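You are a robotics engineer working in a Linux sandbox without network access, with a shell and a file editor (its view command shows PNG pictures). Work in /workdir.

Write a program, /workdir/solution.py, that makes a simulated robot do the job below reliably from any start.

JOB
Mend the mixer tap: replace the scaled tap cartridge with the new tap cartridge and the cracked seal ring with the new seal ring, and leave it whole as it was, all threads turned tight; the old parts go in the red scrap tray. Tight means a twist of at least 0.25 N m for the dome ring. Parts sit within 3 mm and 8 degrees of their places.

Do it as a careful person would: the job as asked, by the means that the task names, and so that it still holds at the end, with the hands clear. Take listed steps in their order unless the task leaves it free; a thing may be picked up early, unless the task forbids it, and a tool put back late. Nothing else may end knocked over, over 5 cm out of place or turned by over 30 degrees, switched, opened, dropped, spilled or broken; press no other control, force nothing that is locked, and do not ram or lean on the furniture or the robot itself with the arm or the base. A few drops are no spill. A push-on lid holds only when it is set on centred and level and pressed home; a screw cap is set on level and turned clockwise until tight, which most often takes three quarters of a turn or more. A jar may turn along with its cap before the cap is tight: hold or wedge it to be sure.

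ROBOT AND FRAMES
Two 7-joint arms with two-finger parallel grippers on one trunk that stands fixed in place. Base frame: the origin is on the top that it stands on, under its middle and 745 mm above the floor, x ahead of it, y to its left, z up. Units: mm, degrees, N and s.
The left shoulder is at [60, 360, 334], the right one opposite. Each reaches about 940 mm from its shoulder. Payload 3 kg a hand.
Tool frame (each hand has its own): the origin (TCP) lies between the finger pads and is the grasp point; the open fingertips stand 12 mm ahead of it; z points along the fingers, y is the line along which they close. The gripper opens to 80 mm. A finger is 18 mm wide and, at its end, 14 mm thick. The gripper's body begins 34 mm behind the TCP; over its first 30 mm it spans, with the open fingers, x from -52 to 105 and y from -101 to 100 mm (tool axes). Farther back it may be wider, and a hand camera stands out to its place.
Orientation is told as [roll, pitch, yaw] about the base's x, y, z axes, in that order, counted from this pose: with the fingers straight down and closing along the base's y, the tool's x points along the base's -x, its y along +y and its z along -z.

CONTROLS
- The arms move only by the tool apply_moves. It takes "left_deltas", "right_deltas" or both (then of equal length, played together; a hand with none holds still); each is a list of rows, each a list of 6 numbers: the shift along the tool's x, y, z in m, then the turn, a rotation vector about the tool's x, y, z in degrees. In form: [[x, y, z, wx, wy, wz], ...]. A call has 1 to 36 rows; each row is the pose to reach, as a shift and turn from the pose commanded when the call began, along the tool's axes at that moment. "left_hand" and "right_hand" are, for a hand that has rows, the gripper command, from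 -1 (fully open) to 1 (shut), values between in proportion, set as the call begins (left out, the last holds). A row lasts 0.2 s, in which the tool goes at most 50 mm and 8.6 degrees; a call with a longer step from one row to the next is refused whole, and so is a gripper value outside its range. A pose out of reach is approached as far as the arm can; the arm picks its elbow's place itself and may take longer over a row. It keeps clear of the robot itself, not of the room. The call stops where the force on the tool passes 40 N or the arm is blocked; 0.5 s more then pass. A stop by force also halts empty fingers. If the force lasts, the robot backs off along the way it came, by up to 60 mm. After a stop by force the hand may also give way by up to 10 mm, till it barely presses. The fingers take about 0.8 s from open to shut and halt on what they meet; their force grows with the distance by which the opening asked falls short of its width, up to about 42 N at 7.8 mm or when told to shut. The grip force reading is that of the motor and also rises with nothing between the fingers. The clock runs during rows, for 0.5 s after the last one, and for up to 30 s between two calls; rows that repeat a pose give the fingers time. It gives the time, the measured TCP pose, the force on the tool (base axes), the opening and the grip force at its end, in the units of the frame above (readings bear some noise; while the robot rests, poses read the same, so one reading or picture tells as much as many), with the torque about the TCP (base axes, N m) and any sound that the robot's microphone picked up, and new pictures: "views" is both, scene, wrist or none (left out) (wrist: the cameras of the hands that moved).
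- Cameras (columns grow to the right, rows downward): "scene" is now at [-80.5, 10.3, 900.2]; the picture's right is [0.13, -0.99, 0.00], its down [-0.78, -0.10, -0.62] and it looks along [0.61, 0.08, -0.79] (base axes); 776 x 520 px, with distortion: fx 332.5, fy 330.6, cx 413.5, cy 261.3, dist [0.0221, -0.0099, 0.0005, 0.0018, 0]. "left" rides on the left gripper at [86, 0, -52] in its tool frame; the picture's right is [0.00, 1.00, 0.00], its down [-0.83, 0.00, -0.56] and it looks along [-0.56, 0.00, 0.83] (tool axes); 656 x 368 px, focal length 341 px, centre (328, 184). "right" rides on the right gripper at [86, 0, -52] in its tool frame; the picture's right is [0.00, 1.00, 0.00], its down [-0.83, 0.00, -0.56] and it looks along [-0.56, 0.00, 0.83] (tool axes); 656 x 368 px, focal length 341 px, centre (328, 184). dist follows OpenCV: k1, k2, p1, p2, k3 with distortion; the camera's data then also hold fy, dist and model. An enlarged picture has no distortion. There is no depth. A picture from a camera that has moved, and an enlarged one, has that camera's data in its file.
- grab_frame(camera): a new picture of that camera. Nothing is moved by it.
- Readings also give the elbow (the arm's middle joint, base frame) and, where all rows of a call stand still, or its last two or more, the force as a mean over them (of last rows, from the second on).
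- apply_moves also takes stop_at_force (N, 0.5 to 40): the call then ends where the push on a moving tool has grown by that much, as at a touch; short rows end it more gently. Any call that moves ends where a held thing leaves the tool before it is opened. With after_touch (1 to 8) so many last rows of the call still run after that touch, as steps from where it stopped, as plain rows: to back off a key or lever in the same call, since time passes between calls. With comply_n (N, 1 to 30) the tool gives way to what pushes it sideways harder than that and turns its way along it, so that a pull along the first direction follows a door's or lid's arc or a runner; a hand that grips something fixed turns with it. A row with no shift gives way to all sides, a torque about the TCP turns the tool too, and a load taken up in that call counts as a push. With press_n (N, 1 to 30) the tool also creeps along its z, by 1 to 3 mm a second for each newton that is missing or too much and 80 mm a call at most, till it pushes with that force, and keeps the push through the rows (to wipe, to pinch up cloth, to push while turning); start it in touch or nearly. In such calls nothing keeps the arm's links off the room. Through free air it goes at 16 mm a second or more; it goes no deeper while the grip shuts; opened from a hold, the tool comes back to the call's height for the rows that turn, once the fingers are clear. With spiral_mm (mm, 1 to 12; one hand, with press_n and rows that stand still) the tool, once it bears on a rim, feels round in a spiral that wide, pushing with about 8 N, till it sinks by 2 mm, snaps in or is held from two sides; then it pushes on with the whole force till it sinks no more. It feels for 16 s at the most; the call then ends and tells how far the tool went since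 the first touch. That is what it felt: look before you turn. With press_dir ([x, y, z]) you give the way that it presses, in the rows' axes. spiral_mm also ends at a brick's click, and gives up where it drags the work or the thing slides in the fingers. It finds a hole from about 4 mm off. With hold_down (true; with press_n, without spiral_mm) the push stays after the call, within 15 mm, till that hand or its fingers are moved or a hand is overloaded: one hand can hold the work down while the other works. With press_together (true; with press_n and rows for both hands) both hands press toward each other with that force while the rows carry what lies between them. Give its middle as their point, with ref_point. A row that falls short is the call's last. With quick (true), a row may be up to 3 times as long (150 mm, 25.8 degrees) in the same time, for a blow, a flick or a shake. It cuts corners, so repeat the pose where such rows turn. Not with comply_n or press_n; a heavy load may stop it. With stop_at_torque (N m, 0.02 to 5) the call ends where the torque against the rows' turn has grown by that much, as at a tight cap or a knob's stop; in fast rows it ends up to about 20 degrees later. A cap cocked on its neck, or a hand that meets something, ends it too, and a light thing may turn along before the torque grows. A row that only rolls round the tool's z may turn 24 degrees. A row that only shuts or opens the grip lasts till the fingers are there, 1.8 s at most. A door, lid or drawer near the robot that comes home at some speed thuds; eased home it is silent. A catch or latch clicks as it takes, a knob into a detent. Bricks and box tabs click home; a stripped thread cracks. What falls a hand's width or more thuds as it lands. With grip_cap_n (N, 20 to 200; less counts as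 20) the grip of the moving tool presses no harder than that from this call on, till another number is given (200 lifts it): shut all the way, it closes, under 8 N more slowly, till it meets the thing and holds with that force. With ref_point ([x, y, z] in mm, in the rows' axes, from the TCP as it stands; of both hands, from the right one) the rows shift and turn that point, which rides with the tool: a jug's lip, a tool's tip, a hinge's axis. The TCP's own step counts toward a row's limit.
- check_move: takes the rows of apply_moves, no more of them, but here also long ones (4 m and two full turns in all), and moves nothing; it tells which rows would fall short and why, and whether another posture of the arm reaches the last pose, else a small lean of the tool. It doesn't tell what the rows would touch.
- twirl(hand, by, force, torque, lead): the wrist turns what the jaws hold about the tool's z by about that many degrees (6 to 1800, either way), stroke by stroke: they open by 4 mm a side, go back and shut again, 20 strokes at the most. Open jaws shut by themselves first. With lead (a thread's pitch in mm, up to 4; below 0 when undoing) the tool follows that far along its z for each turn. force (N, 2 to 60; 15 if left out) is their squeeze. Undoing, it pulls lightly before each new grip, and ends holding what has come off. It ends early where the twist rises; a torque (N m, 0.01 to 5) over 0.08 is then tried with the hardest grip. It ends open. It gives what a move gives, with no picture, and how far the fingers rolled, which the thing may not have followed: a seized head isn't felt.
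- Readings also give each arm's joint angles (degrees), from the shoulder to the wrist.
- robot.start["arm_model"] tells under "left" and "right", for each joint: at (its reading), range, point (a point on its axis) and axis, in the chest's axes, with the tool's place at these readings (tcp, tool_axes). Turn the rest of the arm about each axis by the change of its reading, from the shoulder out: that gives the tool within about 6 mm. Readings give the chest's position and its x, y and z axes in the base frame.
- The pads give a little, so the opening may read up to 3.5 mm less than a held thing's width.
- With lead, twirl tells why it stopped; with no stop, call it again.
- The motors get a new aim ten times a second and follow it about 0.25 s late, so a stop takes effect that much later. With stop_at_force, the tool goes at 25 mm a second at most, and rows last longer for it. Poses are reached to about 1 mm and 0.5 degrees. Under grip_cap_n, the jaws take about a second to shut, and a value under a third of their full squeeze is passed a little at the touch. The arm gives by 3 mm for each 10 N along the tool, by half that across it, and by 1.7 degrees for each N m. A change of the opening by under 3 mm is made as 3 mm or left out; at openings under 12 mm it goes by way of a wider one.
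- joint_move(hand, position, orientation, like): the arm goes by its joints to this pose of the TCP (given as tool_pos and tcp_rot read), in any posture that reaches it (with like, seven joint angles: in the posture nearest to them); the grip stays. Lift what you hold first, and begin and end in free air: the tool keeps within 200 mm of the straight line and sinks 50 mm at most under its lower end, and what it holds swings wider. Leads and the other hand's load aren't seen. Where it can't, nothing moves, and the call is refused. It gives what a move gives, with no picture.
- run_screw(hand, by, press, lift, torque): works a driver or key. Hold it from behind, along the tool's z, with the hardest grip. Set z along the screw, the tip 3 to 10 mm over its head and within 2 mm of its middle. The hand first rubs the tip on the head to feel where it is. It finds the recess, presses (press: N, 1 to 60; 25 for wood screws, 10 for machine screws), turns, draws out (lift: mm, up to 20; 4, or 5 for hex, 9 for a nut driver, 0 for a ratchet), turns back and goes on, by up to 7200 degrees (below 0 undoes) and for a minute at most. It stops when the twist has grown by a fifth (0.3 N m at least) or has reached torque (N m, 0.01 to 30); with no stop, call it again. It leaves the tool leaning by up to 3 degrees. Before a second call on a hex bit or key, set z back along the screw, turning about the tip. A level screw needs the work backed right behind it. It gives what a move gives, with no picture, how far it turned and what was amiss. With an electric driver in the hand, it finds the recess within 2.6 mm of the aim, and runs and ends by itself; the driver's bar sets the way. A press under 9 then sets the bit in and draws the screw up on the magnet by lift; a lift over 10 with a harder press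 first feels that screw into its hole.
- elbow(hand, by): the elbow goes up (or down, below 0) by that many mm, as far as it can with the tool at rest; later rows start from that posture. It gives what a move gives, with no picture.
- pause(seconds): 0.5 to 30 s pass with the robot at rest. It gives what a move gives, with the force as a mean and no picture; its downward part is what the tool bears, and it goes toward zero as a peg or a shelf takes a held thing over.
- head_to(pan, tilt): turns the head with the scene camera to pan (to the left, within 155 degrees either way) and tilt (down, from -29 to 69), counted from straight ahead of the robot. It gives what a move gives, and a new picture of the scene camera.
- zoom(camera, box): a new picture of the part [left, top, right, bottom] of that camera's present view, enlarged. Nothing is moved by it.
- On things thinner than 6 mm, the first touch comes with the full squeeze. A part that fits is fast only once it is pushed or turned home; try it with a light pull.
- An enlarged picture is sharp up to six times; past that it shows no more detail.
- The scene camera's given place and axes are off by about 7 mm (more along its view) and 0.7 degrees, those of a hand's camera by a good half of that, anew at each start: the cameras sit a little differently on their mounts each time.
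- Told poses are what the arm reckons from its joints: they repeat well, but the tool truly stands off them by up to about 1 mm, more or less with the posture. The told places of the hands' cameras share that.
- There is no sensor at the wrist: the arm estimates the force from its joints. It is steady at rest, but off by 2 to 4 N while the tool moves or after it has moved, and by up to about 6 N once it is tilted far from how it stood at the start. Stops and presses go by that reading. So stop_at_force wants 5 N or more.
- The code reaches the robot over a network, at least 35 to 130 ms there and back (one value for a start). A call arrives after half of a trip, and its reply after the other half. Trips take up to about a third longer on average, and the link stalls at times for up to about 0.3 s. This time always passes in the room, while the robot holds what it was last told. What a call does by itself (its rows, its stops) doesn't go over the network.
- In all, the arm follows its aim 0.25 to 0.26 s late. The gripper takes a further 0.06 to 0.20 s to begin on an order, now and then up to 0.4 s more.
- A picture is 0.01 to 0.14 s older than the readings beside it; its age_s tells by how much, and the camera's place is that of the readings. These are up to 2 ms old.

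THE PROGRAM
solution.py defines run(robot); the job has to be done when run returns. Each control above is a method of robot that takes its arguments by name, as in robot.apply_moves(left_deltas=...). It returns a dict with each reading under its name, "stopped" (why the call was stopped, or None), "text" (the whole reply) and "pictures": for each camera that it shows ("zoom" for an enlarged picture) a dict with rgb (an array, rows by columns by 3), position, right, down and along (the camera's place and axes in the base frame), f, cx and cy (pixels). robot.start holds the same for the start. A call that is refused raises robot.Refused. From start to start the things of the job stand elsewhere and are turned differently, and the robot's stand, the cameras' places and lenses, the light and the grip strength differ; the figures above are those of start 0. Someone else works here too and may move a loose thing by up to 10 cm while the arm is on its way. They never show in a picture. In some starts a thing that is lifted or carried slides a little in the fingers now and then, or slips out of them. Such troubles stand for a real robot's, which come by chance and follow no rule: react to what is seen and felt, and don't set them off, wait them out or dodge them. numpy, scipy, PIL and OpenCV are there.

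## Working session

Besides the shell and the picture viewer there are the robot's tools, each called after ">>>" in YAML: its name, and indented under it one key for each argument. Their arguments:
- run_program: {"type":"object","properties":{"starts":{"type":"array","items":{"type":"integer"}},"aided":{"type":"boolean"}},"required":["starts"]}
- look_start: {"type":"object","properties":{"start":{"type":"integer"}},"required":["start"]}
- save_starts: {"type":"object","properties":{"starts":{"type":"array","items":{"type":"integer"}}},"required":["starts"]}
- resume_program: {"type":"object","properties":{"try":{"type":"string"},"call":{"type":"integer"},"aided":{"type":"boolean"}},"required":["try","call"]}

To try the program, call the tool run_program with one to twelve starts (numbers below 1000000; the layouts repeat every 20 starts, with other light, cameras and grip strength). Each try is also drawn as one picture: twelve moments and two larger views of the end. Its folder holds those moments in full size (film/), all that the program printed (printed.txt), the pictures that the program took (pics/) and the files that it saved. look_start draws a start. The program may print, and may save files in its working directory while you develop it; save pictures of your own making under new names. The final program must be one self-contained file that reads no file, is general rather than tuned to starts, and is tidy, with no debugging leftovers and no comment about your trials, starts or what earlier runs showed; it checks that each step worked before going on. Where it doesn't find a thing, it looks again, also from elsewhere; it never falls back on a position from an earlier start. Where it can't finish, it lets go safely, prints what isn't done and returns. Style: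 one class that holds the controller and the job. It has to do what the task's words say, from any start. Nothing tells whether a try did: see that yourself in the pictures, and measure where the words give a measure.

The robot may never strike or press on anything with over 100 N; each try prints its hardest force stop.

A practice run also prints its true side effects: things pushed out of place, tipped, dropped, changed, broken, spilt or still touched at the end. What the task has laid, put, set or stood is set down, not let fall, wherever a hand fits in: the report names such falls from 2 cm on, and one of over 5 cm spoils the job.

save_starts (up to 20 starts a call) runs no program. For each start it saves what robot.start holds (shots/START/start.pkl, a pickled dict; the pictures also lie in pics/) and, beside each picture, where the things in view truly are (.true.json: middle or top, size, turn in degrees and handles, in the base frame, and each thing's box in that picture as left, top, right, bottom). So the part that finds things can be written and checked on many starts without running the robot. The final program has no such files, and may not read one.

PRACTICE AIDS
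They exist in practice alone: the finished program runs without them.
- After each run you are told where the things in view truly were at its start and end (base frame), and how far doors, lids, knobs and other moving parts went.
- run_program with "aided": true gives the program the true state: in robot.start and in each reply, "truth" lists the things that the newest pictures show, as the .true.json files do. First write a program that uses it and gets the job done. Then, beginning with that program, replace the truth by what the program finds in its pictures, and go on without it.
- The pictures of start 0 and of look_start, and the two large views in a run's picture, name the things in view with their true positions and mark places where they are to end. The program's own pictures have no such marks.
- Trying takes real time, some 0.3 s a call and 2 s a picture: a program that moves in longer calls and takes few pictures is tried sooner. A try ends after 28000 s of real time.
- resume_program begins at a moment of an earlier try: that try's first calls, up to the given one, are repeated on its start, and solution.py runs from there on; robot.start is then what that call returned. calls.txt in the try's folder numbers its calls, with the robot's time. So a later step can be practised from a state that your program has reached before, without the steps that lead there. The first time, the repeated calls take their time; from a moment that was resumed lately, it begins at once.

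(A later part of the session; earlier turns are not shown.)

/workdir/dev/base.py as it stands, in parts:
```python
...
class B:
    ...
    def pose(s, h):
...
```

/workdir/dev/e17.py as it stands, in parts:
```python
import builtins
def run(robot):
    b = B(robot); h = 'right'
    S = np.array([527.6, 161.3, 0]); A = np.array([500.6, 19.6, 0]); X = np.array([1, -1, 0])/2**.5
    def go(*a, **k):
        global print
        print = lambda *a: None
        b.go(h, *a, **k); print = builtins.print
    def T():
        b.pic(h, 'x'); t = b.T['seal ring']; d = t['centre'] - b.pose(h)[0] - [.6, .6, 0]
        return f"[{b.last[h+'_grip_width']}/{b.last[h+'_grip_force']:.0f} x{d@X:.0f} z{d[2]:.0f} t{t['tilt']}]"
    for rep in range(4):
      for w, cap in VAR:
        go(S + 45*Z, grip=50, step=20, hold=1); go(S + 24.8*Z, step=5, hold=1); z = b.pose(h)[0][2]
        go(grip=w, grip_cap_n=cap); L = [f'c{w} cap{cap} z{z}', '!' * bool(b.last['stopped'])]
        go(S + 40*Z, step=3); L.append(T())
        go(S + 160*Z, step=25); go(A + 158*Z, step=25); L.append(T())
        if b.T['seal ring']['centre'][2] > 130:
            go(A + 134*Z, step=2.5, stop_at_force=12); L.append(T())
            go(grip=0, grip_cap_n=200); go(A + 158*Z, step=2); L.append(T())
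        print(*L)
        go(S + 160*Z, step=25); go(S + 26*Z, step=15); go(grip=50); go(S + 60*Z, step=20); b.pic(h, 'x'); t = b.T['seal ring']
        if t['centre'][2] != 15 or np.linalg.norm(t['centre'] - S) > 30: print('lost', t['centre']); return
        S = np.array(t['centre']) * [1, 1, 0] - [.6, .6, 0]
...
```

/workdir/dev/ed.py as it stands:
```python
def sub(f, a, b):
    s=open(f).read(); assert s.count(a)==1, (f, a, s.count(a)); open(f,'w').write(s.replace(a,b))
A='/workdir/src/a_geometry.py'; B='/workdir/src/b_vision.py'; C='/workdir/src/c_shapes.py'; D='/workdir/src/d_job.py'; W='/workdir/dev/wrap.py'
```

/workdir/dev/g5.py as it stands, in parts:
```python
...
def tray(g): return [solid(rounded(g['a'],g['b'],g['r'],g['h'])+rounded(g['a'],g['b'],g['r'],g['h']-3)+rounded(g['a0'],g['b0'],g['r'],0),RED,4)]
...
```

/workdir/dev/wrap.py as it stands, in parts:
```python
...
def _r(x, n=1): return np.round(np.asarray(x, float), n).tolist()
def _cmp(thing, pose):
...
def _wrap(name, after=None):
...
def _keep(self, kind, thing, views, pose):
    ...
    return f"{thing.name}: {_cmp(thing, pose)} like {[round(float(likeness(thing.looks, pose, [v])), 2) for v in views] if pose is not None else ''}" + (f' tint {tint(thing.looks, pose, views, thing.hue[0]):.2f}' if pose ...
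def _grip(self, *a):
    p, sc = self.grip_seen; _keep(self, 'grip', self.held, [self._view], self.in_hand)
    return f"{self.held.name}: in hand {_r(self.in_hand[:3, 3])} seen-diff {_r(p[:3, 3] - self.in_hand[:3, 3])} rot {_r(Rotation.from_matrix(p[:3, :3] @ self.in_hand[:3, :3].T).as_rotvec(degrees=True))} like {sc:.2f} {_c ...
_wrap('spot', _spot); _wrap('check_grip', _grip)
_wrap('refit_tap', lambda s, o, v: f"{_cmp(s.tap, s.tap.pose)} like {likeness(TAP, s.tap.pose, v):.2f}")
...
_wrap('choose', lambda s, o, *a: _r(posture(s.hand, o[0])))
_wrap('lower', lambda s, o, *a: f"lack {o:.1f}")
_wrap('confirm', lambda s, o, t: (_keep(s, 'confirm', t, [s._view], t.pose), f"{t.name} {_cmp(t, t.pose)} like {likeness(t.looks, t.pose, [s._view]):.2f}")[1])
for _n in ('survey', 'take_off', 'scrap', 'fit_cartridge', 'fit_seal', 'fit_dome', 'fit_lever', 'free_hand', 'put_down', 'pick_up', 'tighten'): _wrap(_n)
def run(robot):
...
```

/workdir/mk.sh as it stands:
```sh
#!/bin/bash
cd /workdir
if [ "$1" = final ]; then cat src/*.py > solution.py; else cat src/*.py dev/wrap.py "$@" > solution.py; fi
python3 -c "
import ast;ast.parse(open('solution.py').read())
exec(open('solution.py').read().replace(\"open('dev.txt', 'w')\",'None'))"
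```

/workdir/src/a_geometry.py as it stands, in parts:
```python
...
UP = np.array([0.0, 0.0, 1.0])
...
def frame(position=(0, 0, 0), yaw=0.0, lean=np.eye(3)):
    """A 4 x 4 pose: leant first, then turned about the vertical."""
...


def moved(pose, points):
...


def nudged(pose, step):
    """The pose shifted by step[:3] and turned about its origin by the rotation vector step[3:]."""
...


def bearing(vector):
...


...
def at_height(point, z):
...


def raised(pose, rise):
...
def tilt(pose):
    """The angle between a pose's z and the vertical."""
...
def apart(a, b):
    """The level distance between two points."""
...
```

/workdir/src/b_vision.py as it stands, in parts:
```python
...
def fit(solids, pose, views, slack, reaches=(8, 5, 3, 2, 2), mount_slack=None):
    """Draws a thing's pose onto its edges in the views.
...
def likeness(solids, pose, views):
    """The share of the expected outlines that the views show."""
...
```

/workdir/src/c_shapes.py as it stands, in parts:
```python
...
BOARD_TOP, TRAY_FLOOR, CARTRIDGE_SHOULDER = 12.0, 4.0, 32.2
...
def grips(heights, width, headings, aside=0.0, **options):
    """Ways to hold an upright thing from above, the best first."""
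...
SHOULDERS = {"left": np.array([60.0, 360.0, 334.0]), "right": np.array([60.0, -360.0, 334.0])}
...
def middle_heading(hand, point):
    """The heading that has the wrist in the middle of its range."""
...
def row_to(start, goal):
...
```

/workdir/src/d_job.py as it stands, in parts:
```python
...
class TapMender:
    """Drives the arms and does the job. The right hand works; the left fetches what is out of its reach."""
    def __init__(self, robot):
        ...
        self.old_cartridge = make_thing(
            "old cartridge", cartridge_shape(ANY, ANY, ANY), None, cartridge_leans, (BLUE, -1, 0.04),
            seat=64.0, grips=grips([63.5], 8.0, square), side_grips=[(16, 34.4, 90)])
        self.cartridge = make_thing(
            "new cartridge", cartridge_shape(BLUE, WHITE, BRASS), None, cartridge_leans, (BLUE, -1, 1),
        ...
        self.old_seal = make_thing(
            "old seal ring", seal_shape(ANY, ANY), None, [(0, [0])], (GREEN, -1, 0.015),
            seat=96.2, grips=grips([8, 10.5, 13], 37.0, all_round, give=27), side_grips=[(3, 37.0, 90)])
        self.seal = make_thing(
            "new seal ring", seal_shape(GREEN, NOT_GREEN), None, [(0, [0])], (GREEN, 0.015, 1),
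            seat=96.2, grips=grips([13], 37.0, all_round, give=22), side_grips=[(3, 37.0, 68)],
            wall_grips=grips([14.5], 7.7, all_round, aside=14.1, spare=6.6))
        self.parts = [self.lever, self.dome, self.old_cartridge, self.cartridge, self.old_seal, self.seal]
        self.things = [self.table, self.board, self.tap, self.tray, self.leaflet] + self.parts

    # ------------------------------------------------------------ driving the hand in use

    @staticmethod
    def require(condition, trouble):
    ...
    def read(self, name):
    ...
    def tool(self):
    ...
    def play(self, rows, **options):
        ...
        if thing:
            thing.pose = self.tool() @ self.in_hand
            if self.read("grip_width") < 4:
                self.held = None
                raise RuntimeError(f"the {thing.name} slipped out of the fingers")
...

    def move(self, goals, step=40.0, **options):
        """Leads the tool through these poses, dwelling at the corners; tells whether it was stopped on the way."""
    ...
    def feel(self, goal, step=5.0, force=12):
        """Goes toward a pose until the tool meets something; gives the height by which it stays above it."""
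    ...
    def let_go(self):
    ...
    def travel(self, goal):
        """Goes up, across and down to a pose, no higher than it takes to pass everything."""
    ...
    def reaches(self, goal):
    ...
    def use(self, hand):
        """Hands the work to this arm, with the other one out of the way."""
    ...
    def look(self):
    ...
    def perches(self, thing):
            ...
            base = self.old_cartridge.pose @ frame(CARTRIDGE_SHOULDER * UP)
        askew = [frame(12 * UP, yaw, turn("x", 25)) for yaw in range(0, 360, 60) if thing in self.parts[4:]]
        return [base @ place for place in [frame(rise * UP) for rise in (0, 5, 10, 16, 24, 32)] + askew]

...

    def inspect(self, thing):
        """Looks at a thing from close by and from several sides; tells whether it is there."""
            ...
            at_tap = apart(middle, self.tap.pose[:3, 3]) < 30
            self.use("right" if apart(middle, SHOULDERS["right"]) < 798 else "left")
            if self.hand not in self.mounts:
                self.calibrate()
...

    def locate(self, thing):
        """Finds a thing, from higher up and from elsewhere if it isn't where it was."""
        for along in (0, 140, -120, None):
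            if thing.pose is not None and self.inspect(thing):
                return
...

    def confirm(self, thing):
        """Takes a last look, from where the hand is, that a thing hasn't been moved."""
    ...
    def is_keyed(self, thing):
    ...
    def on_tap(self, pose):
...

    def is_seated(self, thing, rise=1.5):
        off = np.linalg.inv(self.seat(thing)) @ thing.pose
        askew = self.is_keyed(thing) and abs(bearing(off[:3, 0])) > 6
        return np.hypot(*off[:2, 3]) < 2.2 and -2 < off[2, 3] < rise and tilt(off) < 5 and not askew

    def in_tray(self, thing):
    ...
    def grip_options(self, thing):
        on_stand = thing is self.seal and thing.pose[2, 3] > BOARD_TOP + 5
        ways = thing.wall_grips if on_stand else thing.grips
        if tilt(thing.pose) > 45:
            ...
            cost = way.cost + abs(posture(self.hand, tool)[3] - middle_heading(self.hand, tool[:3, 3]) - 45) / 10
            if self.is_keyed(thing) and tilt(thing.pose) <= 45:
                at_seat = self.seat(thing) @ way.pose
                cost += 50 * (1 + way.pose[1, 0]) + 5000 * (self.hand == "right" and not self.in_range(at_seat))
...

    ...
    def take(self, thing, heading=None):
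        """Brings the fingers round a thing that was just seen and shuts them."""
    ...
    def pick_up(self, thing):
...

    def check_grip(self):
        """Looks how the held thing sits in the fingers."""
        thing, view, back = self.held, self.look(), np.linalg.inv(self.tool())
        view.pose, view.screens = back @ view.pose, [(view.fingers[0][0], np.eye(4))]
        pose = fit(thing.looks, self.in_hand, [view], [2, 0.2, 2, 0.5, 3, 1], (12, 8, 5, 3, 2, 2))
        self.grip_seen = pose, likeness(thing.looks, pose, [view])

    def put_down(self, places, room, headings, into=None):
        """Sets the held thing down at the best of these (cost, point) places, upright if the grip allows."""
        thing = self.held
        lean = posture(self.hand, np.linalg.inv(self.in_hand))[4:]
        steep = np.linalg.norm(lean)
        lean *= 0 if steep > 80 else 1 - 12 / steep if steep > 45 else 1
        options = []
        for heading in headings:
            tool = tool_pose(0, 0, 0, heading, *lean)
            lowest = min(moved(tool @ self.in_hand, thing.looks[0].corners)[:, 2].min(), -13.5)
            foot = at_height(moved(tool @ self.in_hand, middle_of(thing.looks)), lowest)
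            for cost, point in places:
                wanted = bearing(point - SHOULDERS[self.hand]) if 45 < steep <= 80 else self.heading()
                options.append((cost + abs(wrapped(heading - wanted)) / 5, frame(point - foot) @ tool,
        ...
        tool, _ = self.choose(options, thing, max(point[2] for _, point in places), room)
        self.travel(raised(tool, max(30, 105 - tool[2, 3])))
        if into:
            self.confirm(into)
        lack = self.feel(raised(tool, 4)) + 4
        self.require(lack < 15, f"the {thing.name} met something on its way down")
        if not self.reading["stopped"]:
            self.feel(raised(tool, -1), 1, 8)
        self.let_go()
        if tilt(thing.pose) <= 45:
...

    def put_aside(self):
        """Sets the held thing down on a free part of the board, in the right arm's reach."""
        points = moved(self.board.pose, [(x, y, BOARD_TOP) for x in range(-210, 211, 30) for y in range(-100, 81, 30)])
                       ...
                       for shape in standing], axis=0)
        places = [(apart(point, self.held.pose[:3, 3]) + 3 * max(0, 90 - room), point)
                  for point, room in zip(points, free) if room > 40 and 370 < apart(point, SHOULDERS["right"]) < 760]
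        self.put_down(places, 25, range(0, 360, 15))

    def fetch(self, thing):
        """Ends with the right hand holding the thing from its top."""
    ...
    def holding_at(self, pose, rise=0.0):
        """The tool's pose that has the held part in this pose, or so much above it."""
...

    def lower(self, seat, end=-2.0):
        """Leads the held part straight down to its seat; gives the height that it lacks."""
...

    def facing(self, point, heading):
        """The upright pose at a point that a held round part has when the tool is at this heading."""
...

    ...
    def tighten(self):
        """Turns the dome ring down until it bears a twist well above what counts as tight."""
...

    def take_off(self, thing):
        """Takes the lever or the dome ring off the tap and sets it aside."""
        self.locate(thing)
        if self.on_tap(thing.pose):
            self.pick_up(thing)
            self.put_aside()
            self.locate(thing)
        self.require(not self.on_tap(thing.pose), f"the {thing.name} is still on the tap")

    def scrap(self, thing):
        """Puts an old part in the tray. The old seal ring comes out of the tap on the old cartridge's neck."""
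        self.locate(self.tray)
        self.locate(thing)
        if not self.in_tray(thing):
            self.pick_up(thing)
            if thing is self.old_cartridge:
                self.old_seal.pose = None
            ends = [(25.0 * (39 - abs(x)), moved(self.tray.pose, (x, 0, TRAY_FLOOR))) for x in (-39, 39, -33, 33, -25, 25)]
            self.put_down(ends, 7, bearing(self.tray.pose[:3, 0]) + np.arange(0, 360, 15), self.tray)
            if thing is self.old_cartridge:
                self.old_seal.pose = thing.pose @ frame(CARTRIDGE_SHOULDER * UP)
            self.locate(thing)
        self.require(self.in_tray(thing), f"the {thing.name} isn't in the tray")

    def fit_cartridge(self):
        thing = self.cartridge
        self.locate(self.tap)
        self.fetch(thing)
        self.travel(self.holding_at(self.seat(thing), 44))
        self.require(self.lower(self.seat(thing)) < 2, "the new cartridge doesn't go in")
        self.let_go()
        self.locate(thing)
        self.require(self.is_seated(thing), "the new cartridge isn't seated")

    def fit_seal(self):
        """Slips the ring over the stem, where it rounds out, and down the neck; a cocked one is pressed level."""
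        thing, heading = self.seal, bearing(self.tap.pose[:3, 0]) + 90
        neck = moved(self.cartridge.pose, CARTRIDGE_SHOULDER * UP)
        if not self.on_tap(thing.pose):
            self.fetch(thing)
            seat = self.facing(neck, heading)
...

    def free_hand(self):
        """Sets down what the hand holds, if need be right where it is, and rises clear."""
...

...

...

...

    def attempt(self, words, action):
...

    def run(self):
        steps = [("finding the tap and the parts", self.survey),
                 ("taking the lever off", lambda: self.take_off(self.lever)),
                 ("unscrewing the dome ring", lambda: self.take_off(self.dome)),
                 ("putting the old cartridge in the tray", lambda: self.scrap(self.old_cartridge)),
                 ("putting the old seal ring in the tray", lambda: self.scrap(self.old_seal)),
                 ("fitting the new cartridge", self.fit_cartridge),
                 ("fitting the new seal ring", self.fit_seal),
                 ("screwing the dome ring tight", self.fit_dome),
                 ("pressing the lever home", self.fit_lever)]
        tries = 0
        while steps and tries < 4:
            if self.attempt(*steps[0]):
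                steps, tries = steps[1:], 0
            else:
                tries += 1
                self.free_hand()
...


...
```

View /workdir/v.png

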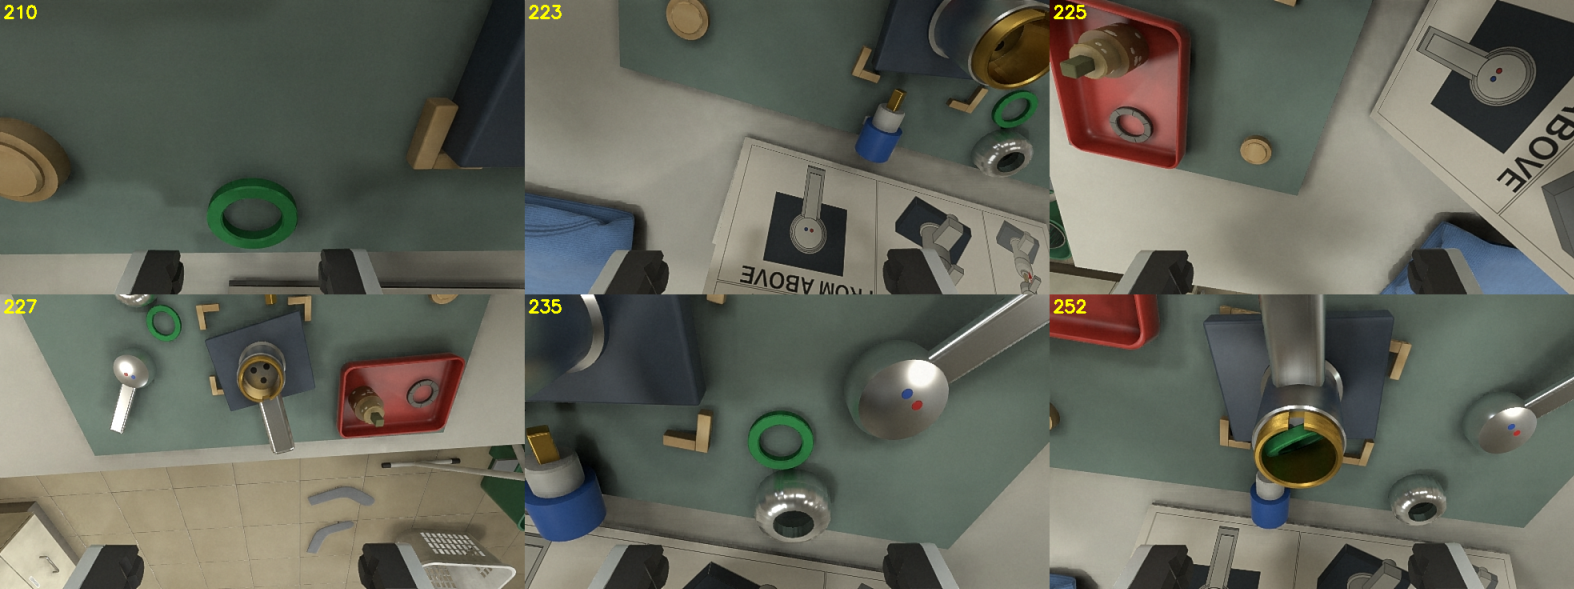

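```bash
cd /workdir/dev && python3 - <<'E'
from ed import *
def between(f, a, b, new):
    s=open(f).read(); i=s.index(a); j=s.index(b, i); open(f,'w').write(s[:i]+new+s[j:])
sub(D, """            if self.read("grip_width") < 4:
""", """            if self.read("grip_width") < self.way.widths[0]:
""")
sub(D, "grips([8, 10.5, 13], 37.0, all_round, give=27)", "grips([8, 11.7], 37.0, all_round, give=27)")
sub(D, "grips([13], 37.0, all_round, give=22)", "grips([8, 11.7], 37.0, all_round, give=22)")
sub(D, """        self.things = [self.table, self.board, self.tap, self.tray, self.leaflet] + self.parts
""", """        self.things = [self.table, self.board, self.tap, self.tray, self.leaflet] + self.parts
        self.seals, self.stack = self.parts[4:], [self.cartridge, self.seal, self.dome, self.lever]
        self.jobs = [self.old_cartridge, self.old_seal] + self.stack
        self.done = []
""")
sub(D, "if thing in self.parts[4:]]", "if thing in self.seals]")
sub(D, """    def inspect(self, thing):""", """    def inspect(self, thing, hand):""")
sub(D, """            self.use("right" if apart(middle, SHOULDERS["right"]) < 798 else "left")
""", """            self.use(hand if apart(middle, SHOULDERS[hand]) < 798 else "left" if hand == "right" else "right")
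""")
sub(D, """    def locate(self, thing):
        \"\"\"Finds a thing, from higher up and from elsewhere if it isn't where it was.\"\"\"
""", """    def locate(self, thing, hand="right"):
        \"\"\"Finds a thing, from elsewhere if it isn't where it was; ends with this hand over it if it reaches.\"\"\"
""")
sub(D, "self.inspect(thing):", "self.inspect(thing, hand):")
sub(D, """        on_stand = thing is self.seal and thing.pose[2, 3] > BOARD_TOP + 5
""", """        on_stand = thing is self.seal and thing.pose[2, 3] > BOARD_TOP + 5 and not self.on_tap(thing.pose)
""")
sub(D, """            if self.is_keyed(thing) and tilt(thing.pose) <= 45:
""", """            cost += 1000 * abs(tool[2, 1])
            if self.is_keyed(thing) and tilt(thing.pose) <= 45:
""")
between(D, "    def check_grip(", "    def put_down(", '''    def check_grip(self):
        """Looks how the held thing sits in the fingers, as it may have slid; tells whether it was made out."""
        thing, view, back = self.held, self.look(), np.linalg.inv(self.tool())
        view.pose, view.screens = back @ view.pose, [(view.fingers[0][0], np.eye(4))]
        width, squash = float(self.read("grip_width")), np.eye(4)
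        if thing in self.seals and 14 < width < 33:
            across = self.in_hand[1, :3]
            squash[:3, :3] -= (1 - width / 37) * np.outer(across, across)
        seeds = [nudged(np.eye(4), [x, 0, z, 0, pitch, 0]) @ self.in_hand @ squash
                 for x in (0, -5, 5) for z in (0, 6) for pitch in (0, -12, 12)]
        fits = [fit(thing.looks, seed, [view], [3, 0.3, 3, 1.5, 4, 1], (8, 5, 3, 2, 2)) for seed in seeds]
        scores = [likeness(thing.looks, pose, [view]) for pose in fits]
        seen = fits[int(np.argmax(scores))] @ np.linalg.inv(squash)
        change = row_to(self.in_hand, seen)
        slid = np.linalg.norm(change[:3]) > 0.002 or np.linalg.norm(change[3:5]) > 3
        if max(scores) > 0.3 and (slid or thing is self.seal):
            self.in_hand = seen
        return max(scores) > 0.3

''')
sub(D, """        self.travel(raised(tool, max(30, 105 - tool[2, 3])))
        if into:
            self.confirm(into)
        lack = self.feel(raised(tool, 4)) + 4
        self.require(lack < 15, f"the {thing.name} met something on its way down")
        if not self.reading["stopped"]:
            self.feel(raised(tool, -1), 1, 8)
""", """        place = tool @ self.in_hand
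        self.travel(raised(tool, max(30, 105 - tool[2, 3])))
        if into:
            self.confirm(into)
        if thing not in self.seals:
            self.check_grip()
        lack = self.feel(self.holding_at(place, 4)) + 4
        self.require(lack < 15, f"the {thing.name} met something on its way down")
        if not self.reading["stopped"]:
            self.feel(self.holding_at(place, -1), 1, 8)
""")
sub(D, """        places = [(apart(point, self.held.pose[:3, 3]) + 3 * max(0, 90 - room), point)
                  for point, room in zip(points, free) if room > 40 and 370 < apart(point, SHOULDERS["right"]) < 760]
""", """        places = [(apart(point, self.held.pose[:3, 3]) + 3 * max(0, 90 - room), point) for point, room in zip(points, free)
                  if room > 40 and all(370 < apart(point, shoulder) < 770 for shoulder in SHOULDERS.values())]
""")
sub(D, "on a free part of the board, in the right arm's reach.", "on a free part of the board that both arms reach.")
between(D, "    def lower(", "    def facing(", '''    def insert(self, seat, hover, allowance, force=12):
        """Lines the held part up so far above its seat and leads it down, a little aside if it keeps catching."""
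        for aside in ((0, 0), (0, 0), (0, 0.9), (0, -0.9), (0.9, 0), (-0.9, 0)):
            self.move([self.holding_at(seat, hover)], 3)
            self.require(self.check_grip(), f"the {self.held.name} doesn't sit right in the fingers")
            self.move([self.holding_at(seat, hover)], 3)
            over, goal = (self.holding_at(seat, rise) @ frame((*aside, 0)) for rise in (hover - 4, -2))
            self.move([over, goal], 2.5, stop_at_force=force)
            if self.held.pose[2, 3] - seat[2, 3] < allowance:
                return
        raise RuntimeError(f"the {self.held.name} doesn't go to its seat")

''')
between(D, "    def take_off(", "    def free_hand(", '''    def take_off(self, thing):
        """Takes a part off the tap and sets it aside."""
        self.locate(thing)
        if self.on_tap(thing.pose):
            self.pick_up(thing)
            self.put_aside()
            self.locate(thing)
        self.require(not self.on_tap(thing.pose), f"the {thing.name} is still on the tap")

    def scrap(self, thing):
        """Puts an old part in the tray. The old seal ring comes out of the tap on the old cartridge's neck."""
        self.locate(self.tray, self.scrap_hand())
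        self.locate(thing, self.scrap_hand())
        if not self.in_tray(thing):
            self.pick_up(thing)
            riding = thing is self.old_cartridge and self.old_seal not in self.done
            if riding:
                self.old_seal.pose = None
            ends = [(25.0 * (39 - abs(x)), moved(self.tray.pose, (x, 0, TRAY_FLOOR))) for x in (-39, 39, -33, 33, -25, 25)]
            self.put_down(ends, 7, bearing(self.tray.pose[:3, 0]) + np.arange(0, 360, 15), self.tray)
            if riding:
                self.old_seal.pose = thing.pose @ frame(CARTRIDGE_SHOULDER * UP)
            self.locate(thing, self.hand)
        self.require(self.in_tray(thing), f"the {thing.name} isn't in the tray")
        self.done.append(thing)

    def scrap_hand(self):
        """The hand that reaches both ends of the tray."""
        return "right" if apart(self.tray.pose[:3, 3], SHOULDERS["right"]) < 765 else "left"

    def verify(self, thing):
        """Looks whether a part that was fitted is still seated."""
        self.locate(thing)
        if not self.is_seated(thing):
            self.done.remove(thing)
            raise RuntimeError(f"the {thing.name} has left its seat")

    def refit(self, thing):
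        """Puts a part on the tap, unless it is there, and looks whether it is seated."""
        if self.on_tap(thing.pose):
            self.locate(thing)
        if thing is self.dome or not self.is_seated(thing):
            (self.fit_cartridge, self.fit_seal, self.fit_dome, self.fit_lever)[self.stack.index(thing)]()
            self.let_go()
            self.locate(thing)
        self.require(self.is_seated(thing), f"the {thing.name} isn't seated")
        self.done.append(thing)

    def fit_cartridge(self):
        self.locate(self.tap)
        self.fetch(self.cartridge)
        self.travel(self.holding_at(self.seat(self.cartridge), 48))
        self.insert(self.seat(self.cartridge), 42, 2)

    def fit_seal(self):
        """Slips the squeezed ring over the stem, where it rounds out, and down the neck."""
        thing, heading = self.seal, bearing(self.tap.pose[:3, 0]) + 90
        self.verify(self.cartridge)
        neck = moved(self.cartridge.pose, CARTRIDGE_SHOULDER * UP)
        if self.on_tap(thing.pose):
            self.take(thing)
            self.held, heading = thing, self.heading()
        else:
            self.fetch(thing)
            self.travel(self.holding_at(self.facing(neck, heading), 48))
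            upright = self.check_grip() and abs(self.in_hand[1, 2]) < 0.12
            self.require(upright, "the new seal ring doesn't sit right in the fingers")
            self.move([self.holding_at(self.facing(neck, heading), 42)], 3)
            self.require(self.feel(self.holding_at(self.facing(neck, heading), 24), 2.5) < 3,
                         "the new seal ring misses the stem")
        self.insert(self.facing(neck, heading), 24, 4, 9)

    def fit_dome(self):
        thing = self.dome
        if not self.on_tap(thing.pose):
            self.verify(self.seal)
        if not self.is_seated(thing, 6):
            self.fetch(thing)
            seat = self.facing(self.seat(thing)[:3, 3], middle_heading(self.hand, self.tap.pose[:3, 3]) + 120)
            self.travel(self.holding_at(seat, 60))
            self.insert(seat, 54, 6.5)
            self.let_go()
        self.tighten()
        thing.pose = self.seat(thing)

    def fit_lever(self):
        thing = self.lever
        if not self.on_tap(thing.pose):
            self.locate(self.cartridge)
        self.fetch(thing)
        seat = frame(at_height(moved(self.cartridge.pose, 60 * UP), thing.seat), bearing(self.cartridge.pose[:3, 0]))
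        self.travel(self.holding_at(seat, 32))
        self.insert(seat, 26, 4, 22)
        self.feel(raised(self.aim, -15), 0.7, 34)

    def next_step(self):
        """What has to be done next, going by where the parts were last seen: words and action."""
        if any(thing.pose is None for thing in (self.tap, self.tray, self.cartridge, self.seal)):
            return "finding the tap and the parts", self.survey
        part = next(part for part in self.jobs if part not in self.done)
        above = self.stack[self.stack.index(part) + 1:] if part in self.stack else self.stack * self.on_tap(part.pose)
        for other in above[::-1]:
            if self.on_tap(other.pose):
                return f"taking the {other.name} off", lambda: self.take_off(other)
        if part in self.stack:
            return f"fitting the {part.name}", lambda: self.refit(part)
        return f"scrapping the {part.name}", lambda: self.scrap(part)

''')
between(D, "    def run(self):", "def run(robot):", '''    def run(self):
        setbacks = []
        while len(self.done) < len(self.jobs) and len(setbacks) < 16:
            words, action = self.next_step()
            if setbacks.count(words) == 6:
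                break
            if not self.attempt(words, action):
                setbacks.append(words)
                self.free_hand()
        self.attempt("taking the hand clear", self.park)
        left = [("fitting the " if part in self.stack else "scrapping the ") + part.name
                for part in self.jobs if part not in self.done]
        print("Not done: " + ", ".join(left) if left else "The tap is mended.")


''')
sub(D, """    def is_seated(self, thing, rise=1.5):
        off""", """    def is_seated(self, thing, rise=1.5):
        if not self.on_tap(thing.pose):
            return False
        off""")
# dev wrapper
sub(W, """def _grip(self, *a):
    p, sc = self.grip_seen; _keep(self, 'grip', self.held, [self._view], self.in_hand)
    return f"{self.held.name}: in hand {_r(self.in_hand[:3, 3])} seen-diff {_r(p[:3, 3] - self.in_hand[:3, 3])} rot {_r(Rotation.from_matrix(p[:3, :3] @ self.in_hand[:3, :3].T).as_rotvec(degrees=True))} like {sc:.2f} {_cmp(self.held, self.tool() @ self.in_hand)}"
""", """_cg = TapMender.check_grip
def _cg2(self):
    self._old = self.in_hand; return _cg(self)
TapMender.check_grip = _cg2
def _grip(self, ok):
    p, o = self.in_hand, self._old; _keep(self, 'grip', self.held, [self._view], o)
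    return f"{self.held.name}: {ok} diff {_r(p[:3, 3] - o[:3, 3])} rot {_r(Rotation.from_matrix(p[:3, :3] @ o[:3, :3].T).as_rotvec(degrees=True))} like {likeness(self.held.looks, p, [self._view]):.2f} {_cmp(self.held, self.tool() @ p)}"
""")
sub(W, """_wrap('lower', lambda s, o, *a: f"lack {o:.1f}")\n""", "")
sub(W, "'put_down', 'pick_up', 'tighten')", "'put_down', 'pick_up', 'tighten', 'insert', 'refit')")
E
cd .. && ./mk.sh
```

```text
(no output)
```

>>> run_program:
  starts: [0,1,3,4,5]
  aided: true

```text
start 0: the program ran to its end; ended at 27 s after 18 calls; force stops 0; side effects: none; picture: runs/040_start0/film.png
truly, at the start (base frame, mm): tap cartridge middle [479.0, 140.0, 46.0], turned -72.0 degrees; seal ring middle [612.0, 202.0, 23.0], turned 45.0 degrees; dome ring middle [502.0, 21.0, 98.0], turned 45.0 degrees; tap lever middle [525.0, -2.0, 131.0], turned 45.0 degrees; red scrap tray top [674.0, 90.0, 16.0], turned 45.0 degrees; tap body middle [521.0, 2.0, 54.0], turned 45.0 degrees; mixer tap board middle [513.0, 11.0, 11.0], turned 45.0 degrees; scrap tray middle [674.0, 90.0, 25.0], turned 45.0 degrees; mixer tap leaflet middle [270.0, 176.0, 133.0], turned 44.0 degrees; blue pyjama top middle [421.0, 582.0, 39.0], its own corners (two of the hem, then the upper outer ends) [[609.0, 566.0, 2.0], [404.0, 769.0, 2.0], [387.0, 647.0, 47.0], [481.0, 546.0, 47.0]], the middle of its top edge [491.0, 654.0, 47.0], 43% lying open
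truly, at the end (base frame, mm): tap cartridge middle [479.0, 140.0, 46.0], turned -72.0 degrees; seal ring middle [612.0, 202.0, 23.0], turned 45.0 degrees; dome ring middle [502.0, 21.0, 98.0], turned 45.0 degrees; tap lever middle [525.0, -2.0, 131.0], turned 45.0 degrees; red scrap tray top [674.0, 90.0, 16.0], turned 45.0 degrees; tap body middle [521.0, 2.0, 54.0], turned 45.0 degrees; mixer tap board middle [513.0, 11.0, 11.0], turned 45.0 degrees; scrap tray middle [674.0, 90.0, 25.0], turned 45.0 degrees; mixer tap leaflet middle [270.0, 176.0, 133.0], turned 44.0 degrees; blue pyjama top middle [421.0, 582.0, 39.0], its own corners (two of the hem, then the upper outer ends) [[609.0, 566.0, 2.0], [404.0, 769.0, 2.0], [387.0, 647.0, 47.0], [481.0, 546.0, 47.0]], the middle of its top edge [491.0, 654.0, 47.0], 43% lying open
k (most recent call last):
  File "solution.py", line 1253, in run
    try: TapMender(_Spy(robot)).run()
         ~~~~~~~~~~~~~~~~~~~~~~~~~~^^
  File "solution.py", line 1173, in run
    words, action = self.next_step()
                    ~~~~~~~~~~~~~~^^
  File "solution.py", line 1136, in next_step
    above = self.stack[self.stack.index(part) + 1:] if part in self.stack else self.stack * self.on_tap(part.pose)
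                                                                               ~~~~~~~~~~~^~~~~~~~~~~~~~~~~~~~~~~~
TypeError: can't multiply sequence by non-int of type 'numpy.bool'

start 1: the program ran to its end; ended at 28 s after 18 calls; force stops 0; side effects: none; picture: runs/040_start1/film.png
truly, at the start (base frame, mm): tap cartridge middle [568.0, 112.0, 46.0], turned -11.0 degrees; seal ring middle [612.0, 202.0, 23.0], turned 45.0 degrees; dome ring middle [502.0, 21.0, 98.0], turned 45.0 degrees; tap lever middle [525.0, -2.0, 131.0], turned 45.0 degrees; red scrap tray top [674.0, 90.0, 16.0], turned 45.0 degrees; tap body middle [521.0, 2.0, 54.0], turned 45.0 degrees; mixer tap board middle [513.0, 11.0, 11.0], turned 45.0 degrees; scrap tray middle [674.0, 90.0, 25.0], turned 45.0 degrees; mixer tap leaflet middle [263.0, 151.0, 133.0], turned 54.0 degrees
truly, at the end (base frame, mm): tap cartridge middle [568.0, 112.0, 46.0], turned -11.0 degrees; seal ring middle [612.0, 202.0, 23.0], turned 45.0 degrees; dome ring middle [502.0, 21.0, 98.0], turned 45.0 degrees; tap lever middle [525.0, -2.0, 131.0], turned 45.0 degrees; red scrap tray top [674.0, 90.0, 16.0], turned 45.0 degrees; tap body middle [521.0, 2.0, 54.0], turned 45.0 degrees; mixer tap board middle [513.0, 11.0, 11.0], turned 45.0 degrees; scrap tray middle [674.0, 90.0, 25.0], turned 45.0 degrees; mixer tap leaflet middle [263.0, 151.0, 133.0], turned 54.0 degrees; blue pyjama top middle [421.0, 582.0, 39.0], its own corners (two of the hem, then the upper outer ends) [[609.0, 566.0, 2.0], [404.0, 769.0, 2.0], [387.0, 647.0, 47.0], [481.0, 546.0, 47.0]], the middle of its top edge [491.0, 654.0, 47.0], 43% lying open
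k (most recent call last):
  File "solution.py", line 1253, in run
    try: TapMender(_Spy(robot)).run()
         ~~~~~~~~~~~~~~~~~~~~~~~~~~^^
  File "solution.py", line 1173, in run
    words, action = self.next_step()
                    ~~~~~~~~~~~~~~^^
  File "solution.py", line 1136, in next_step
    above = self.stack[self.stack.index(part) + 1:] if part in self.stack else self.stack * self.on_tap(part.pose)
                                                                               ~~~~~~~~~~~^~~~~~~~~~~~~~~~~~~~~~~~
TypeError: can't multiply sequence by non-int of type 'numpy.bool'

start 3: the program ran to its end; ended at 27 s after 18 calls; force stops 0; side effects: none; picture: runs/040_start3/film.png
truly, at the start (base frame, mm): tap cartridge middle [547.0, 214.0, 46.0], turned -131.0 degrees; seal ring middle [612.0, 202.0, 23.0], turned 45.0 degrees; dome ring middle [502.0, 21.0, 98.0], turned 45.0 degrees; tap lever middle [525.0, -2.0, 131.0], turned 45.0 degrees; red scrap tray top [672.0, 130.0, 16.0], turned -129.0 degrees; tap body middle [521.0, 2.0, 54.0], turned 45.0 degrees; mixer tap board middle [513.0, 11.0, 11.0], turned 45.0 degrees; scrap tray middle [672.0, 130.0, 25.0], turned -129.0 degrees; mixer tap leaflet middle [260.0, 151.0, 133.0], turned 49.0 degrees; blue pyjama top middle [421.0, 582.0, 39.0], its own corners (two of the hem, then the upper outer ends) [[609.0, 566.0, 2.0], [404.0, 769.0, 2.0], [387.0, 647.0, 47.0], [481.0, 546.0, 47.0]], the middle of its top edge [491.0, 654.0, 47.0], 43% lying open
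truly, at the end (base frame, mm): tap cartridge middle [547.0, 214.0, 46.0], turned -131.0 degrees; seal ring middle [612.0, 202.0, 23.0], turned 45.0 degrees; dome ring middle [502.0, 21.0, 98.0], turned 45.0 degrees; tap lever middle [525.0, -2.0, 131.0], turned 45.0 degrees; red scrap tray top [672.0, 130.0, 16.0], turned -129.0 degrees; tap body middle [521.0, 2.0, 54.0], turned 45.0 degrees; mixer tap board middle [513.0, 11.0, 11.0], turned 45.0 degrees; scrap tray middle [672.0, 130.0, 25.0], turned -129.0 degrees; mixer tap leaflet middle [260.0, 151.0, 133.0], turned 49.0 degrees; blue pyjama top middle [421.0, 582.0, 39.0], its own corners (two of the hem, then the upper outer ends) [[609.0, 566.0, 2.0], [404.0, 769.0, 2.0], [387.0, 647.0, 47.0], [481.0, 546.0, 47.0]], the middle of its top edge [491.0, 654.0, 47.0], 43% lying open
k (most recent call last):
  File "solution.py", line 1253, in run
    try: TapMender(_Spy(robot)).run()
         ~~~~~~~~~~~~~~~~~~~~~~~~~~^^
  File "solution.py", line 1173, in run
    words, action = self.next_step()
                    ~~~~~~~~~~~~~~^^
  File "solution.py", line 1136, in next_step
    above = self.stack[self.stack.index(part) + 1:] if part in self.stack else self.stack * self.on_tap(part.pose)
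                                                                               ~~~~~~~~~~~^~~~~~~~~~~~~~~~~~~~~~~~
TypeError: can't multiply sequence by non-int of type 'numpy.bool'

start 4: the program ran to its end; ended at 27 s after 18 calls; force stops 0; side effects: none; picture: runs/040_start4/film.png
truly, at the start (base frame, mm): tap cartridge middle [484.0, 123.0, 46.0], turned 74.0 degrees; seal ring middle [541.0, 202.0, 23.0], turned 45.0 degrees; dome ring middle [431.0, 21.0, 98.0], turned 45.0 degrees; tap lever middle [454.0, -2.0, 131.0], turned 45.0 degrees; red scrap tray top [603.0, 90.0, 16.0], turned 45.0 degrees; tap body middle [450.0, 2.0, 54.0], turned 45.0 degrees; mixer tap leaflet middle [237.0, 170.0, 133.0], turned 42.0 degrees; scrap tray middle [603.0, 90.0, 25.0], turned 45.0 degrees; mixer tap board middle [442.0, 11.0, 11.0], turned 45.0 degrees; blue pyjama top middle [350.0, 582.0, 39.0], its own corners (two of the hem, then the upper outer ends) [[538.0, 566.0, 2.0], [334.0, 769.0, 2.0], [316.0, 647.0, 47.0], [410.0, 546.0, 47.0]], the middle of its top edge [420.0, 654.0, 47.0], 43% lying open
truly, at the end (base frame, mm): tap cartridge middle [484.0, 123.0, 46.0], turned 74.0 degrees; seal ring middle [541.0, 202.0, 23.0], turned 45.0 degrees; dome ring middle [431.0, 21.0, 98.0], turned 45.0 degrees; tap lever middle [454.0, -2.0, 131.0], turned 45.0 degrees; red scrap tray top [603.0, 90.0, 16.0], turned 45.0 degrees; tap body middle [450.0, 2.0, 54.0], turned 45.0 degrees; mixer tap board middle [442.0, 11.0, 11.0], turned 45.0 degrees; scrap tray middle [603.0, 90.0, 25.0], turned 45.0 degrees; mixer tap leaflet middle [237.0, 170.0, 133.0], turned 42.0 degrees; blue pyjama top middle [350.0, 582.0, 39.0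], its own corners (two of the hem, then the upper outer ends) [[538.0, 566.0, 2.0], [334.0, 769.0, 2.0], [316.0, 647.0, 47.0], [410.0, 546.0, 47.0]], the middle of its top edge [420.0, 654.0, 47.0], 43% lying open
k (most recent call last):
  File "solution.py", line 1253, in run
    try: TapMender(_Spy(robot)).run()
         ~~~~~~~~~~~~~~~~~~~~~~~~~~^^
  File "solution.py", line 1173, in run
    words, action = self.next_step()
                    ~~~~~~~~~~~~~~^^
  File "solution.py", line 1136, in next_step
    above = self.stack[self.stack.index(part) + 1:] if part in self.stack else self.stack * self.on_tap(part.pose)
                                                                               ~~~~~~~~~~~^~~~~~~~~~~~~~~~~~~~~~~~
TypeError: can't multiply sequence by non-int of type 'numpy.bool'

start 5: the program ran to its end; ended at 27 s after 18 calls; force stops 0; side effects: none; picture: runs/040_start5/film.png
truly, at the start (base frame, mm): tap cartridge middle [454.0, 109.0, 46.0], turned 180.0 degrees; seal ring middle [612.0, 202.0, 23.0], turned 45.0 degrees; dome ring middle [502.0, 21.0, 98.0], turned 45.0 degrees; tap lever middle [525.0, -2.0, 131.0], turned 45.0 degrees; red scrap tray top [674.0, 90.0, 16.0], turned 45.0 degrees; tap body middle [521.0, 2.0, 54.0], turned 45.0 degrees; scrap tray middle [674.0, 90.0, 25.0], turned 45.0 degrees; mixer tap board middle [513.0, 11.0, 11.0], turned 45.0 degrees
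truly, at the end (base frame, mm): tap cartridge middle [454.0, 109.0, 46.0], turned 180.0 degrees; seal ring middle [612.0, 202.0, 23.0], turned 45.0 degrees; dome ring middle [502.0, 21.0, 98.0], turned 45.0 degrees; tap lever middle [525.0, -2.0, 131.0], turned 45.0 degrees; red scrap tray top [674.0, 90.0, 16.0], turned 45.0 degrees; tap body middle [521.0, 2.0, 54.0], turned 45.0 degrees; mixer tap board middle [513.0, 11.0, 11.0], turned 45.0 degrees; scrap tray middle [674.0, 90.0, 25.0], turned 45.0 degrees; mixer tap leaflet middle [273.0, 152.0, 133.0], turned 43.0 degrees; blue pyjama top middle [421.0, 582.0, 39.0], its own corners (two of the hem, then the upper outer ends) [[609.0, 566.0, 2.0], [404.0, 769.0, 2.0], [387.0, 647.0, 47.0], [481.0, 546.0, 47.0]], the middle of its top edge [491.0, 654.0, 47.0], 43% lying open
k (most recent call last):
  File "solution.py", line 1253, in run
    try: TapMender(_Spy(robot)).run()
         ~~~~~~~~~~~~~~~~~~~~~~~~~~^^
  File "solution.py", line 1173, in run
    words, action = self.next_step()
                    ~~~~~~~~~~~~~~^^
  File "solution.py", line 1136, in next_step
    above = self.stack[self.stack.index(part) + 1:] if part in self.stack else self.stack * self.on_tap(part.pose)
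                                                                               ~~~~~~~~~~~^~~~~~~~~~~~~~~~~~~~~~~~
TypeError: can't multiply sequence by non-int of type 'numpy.bool'
```

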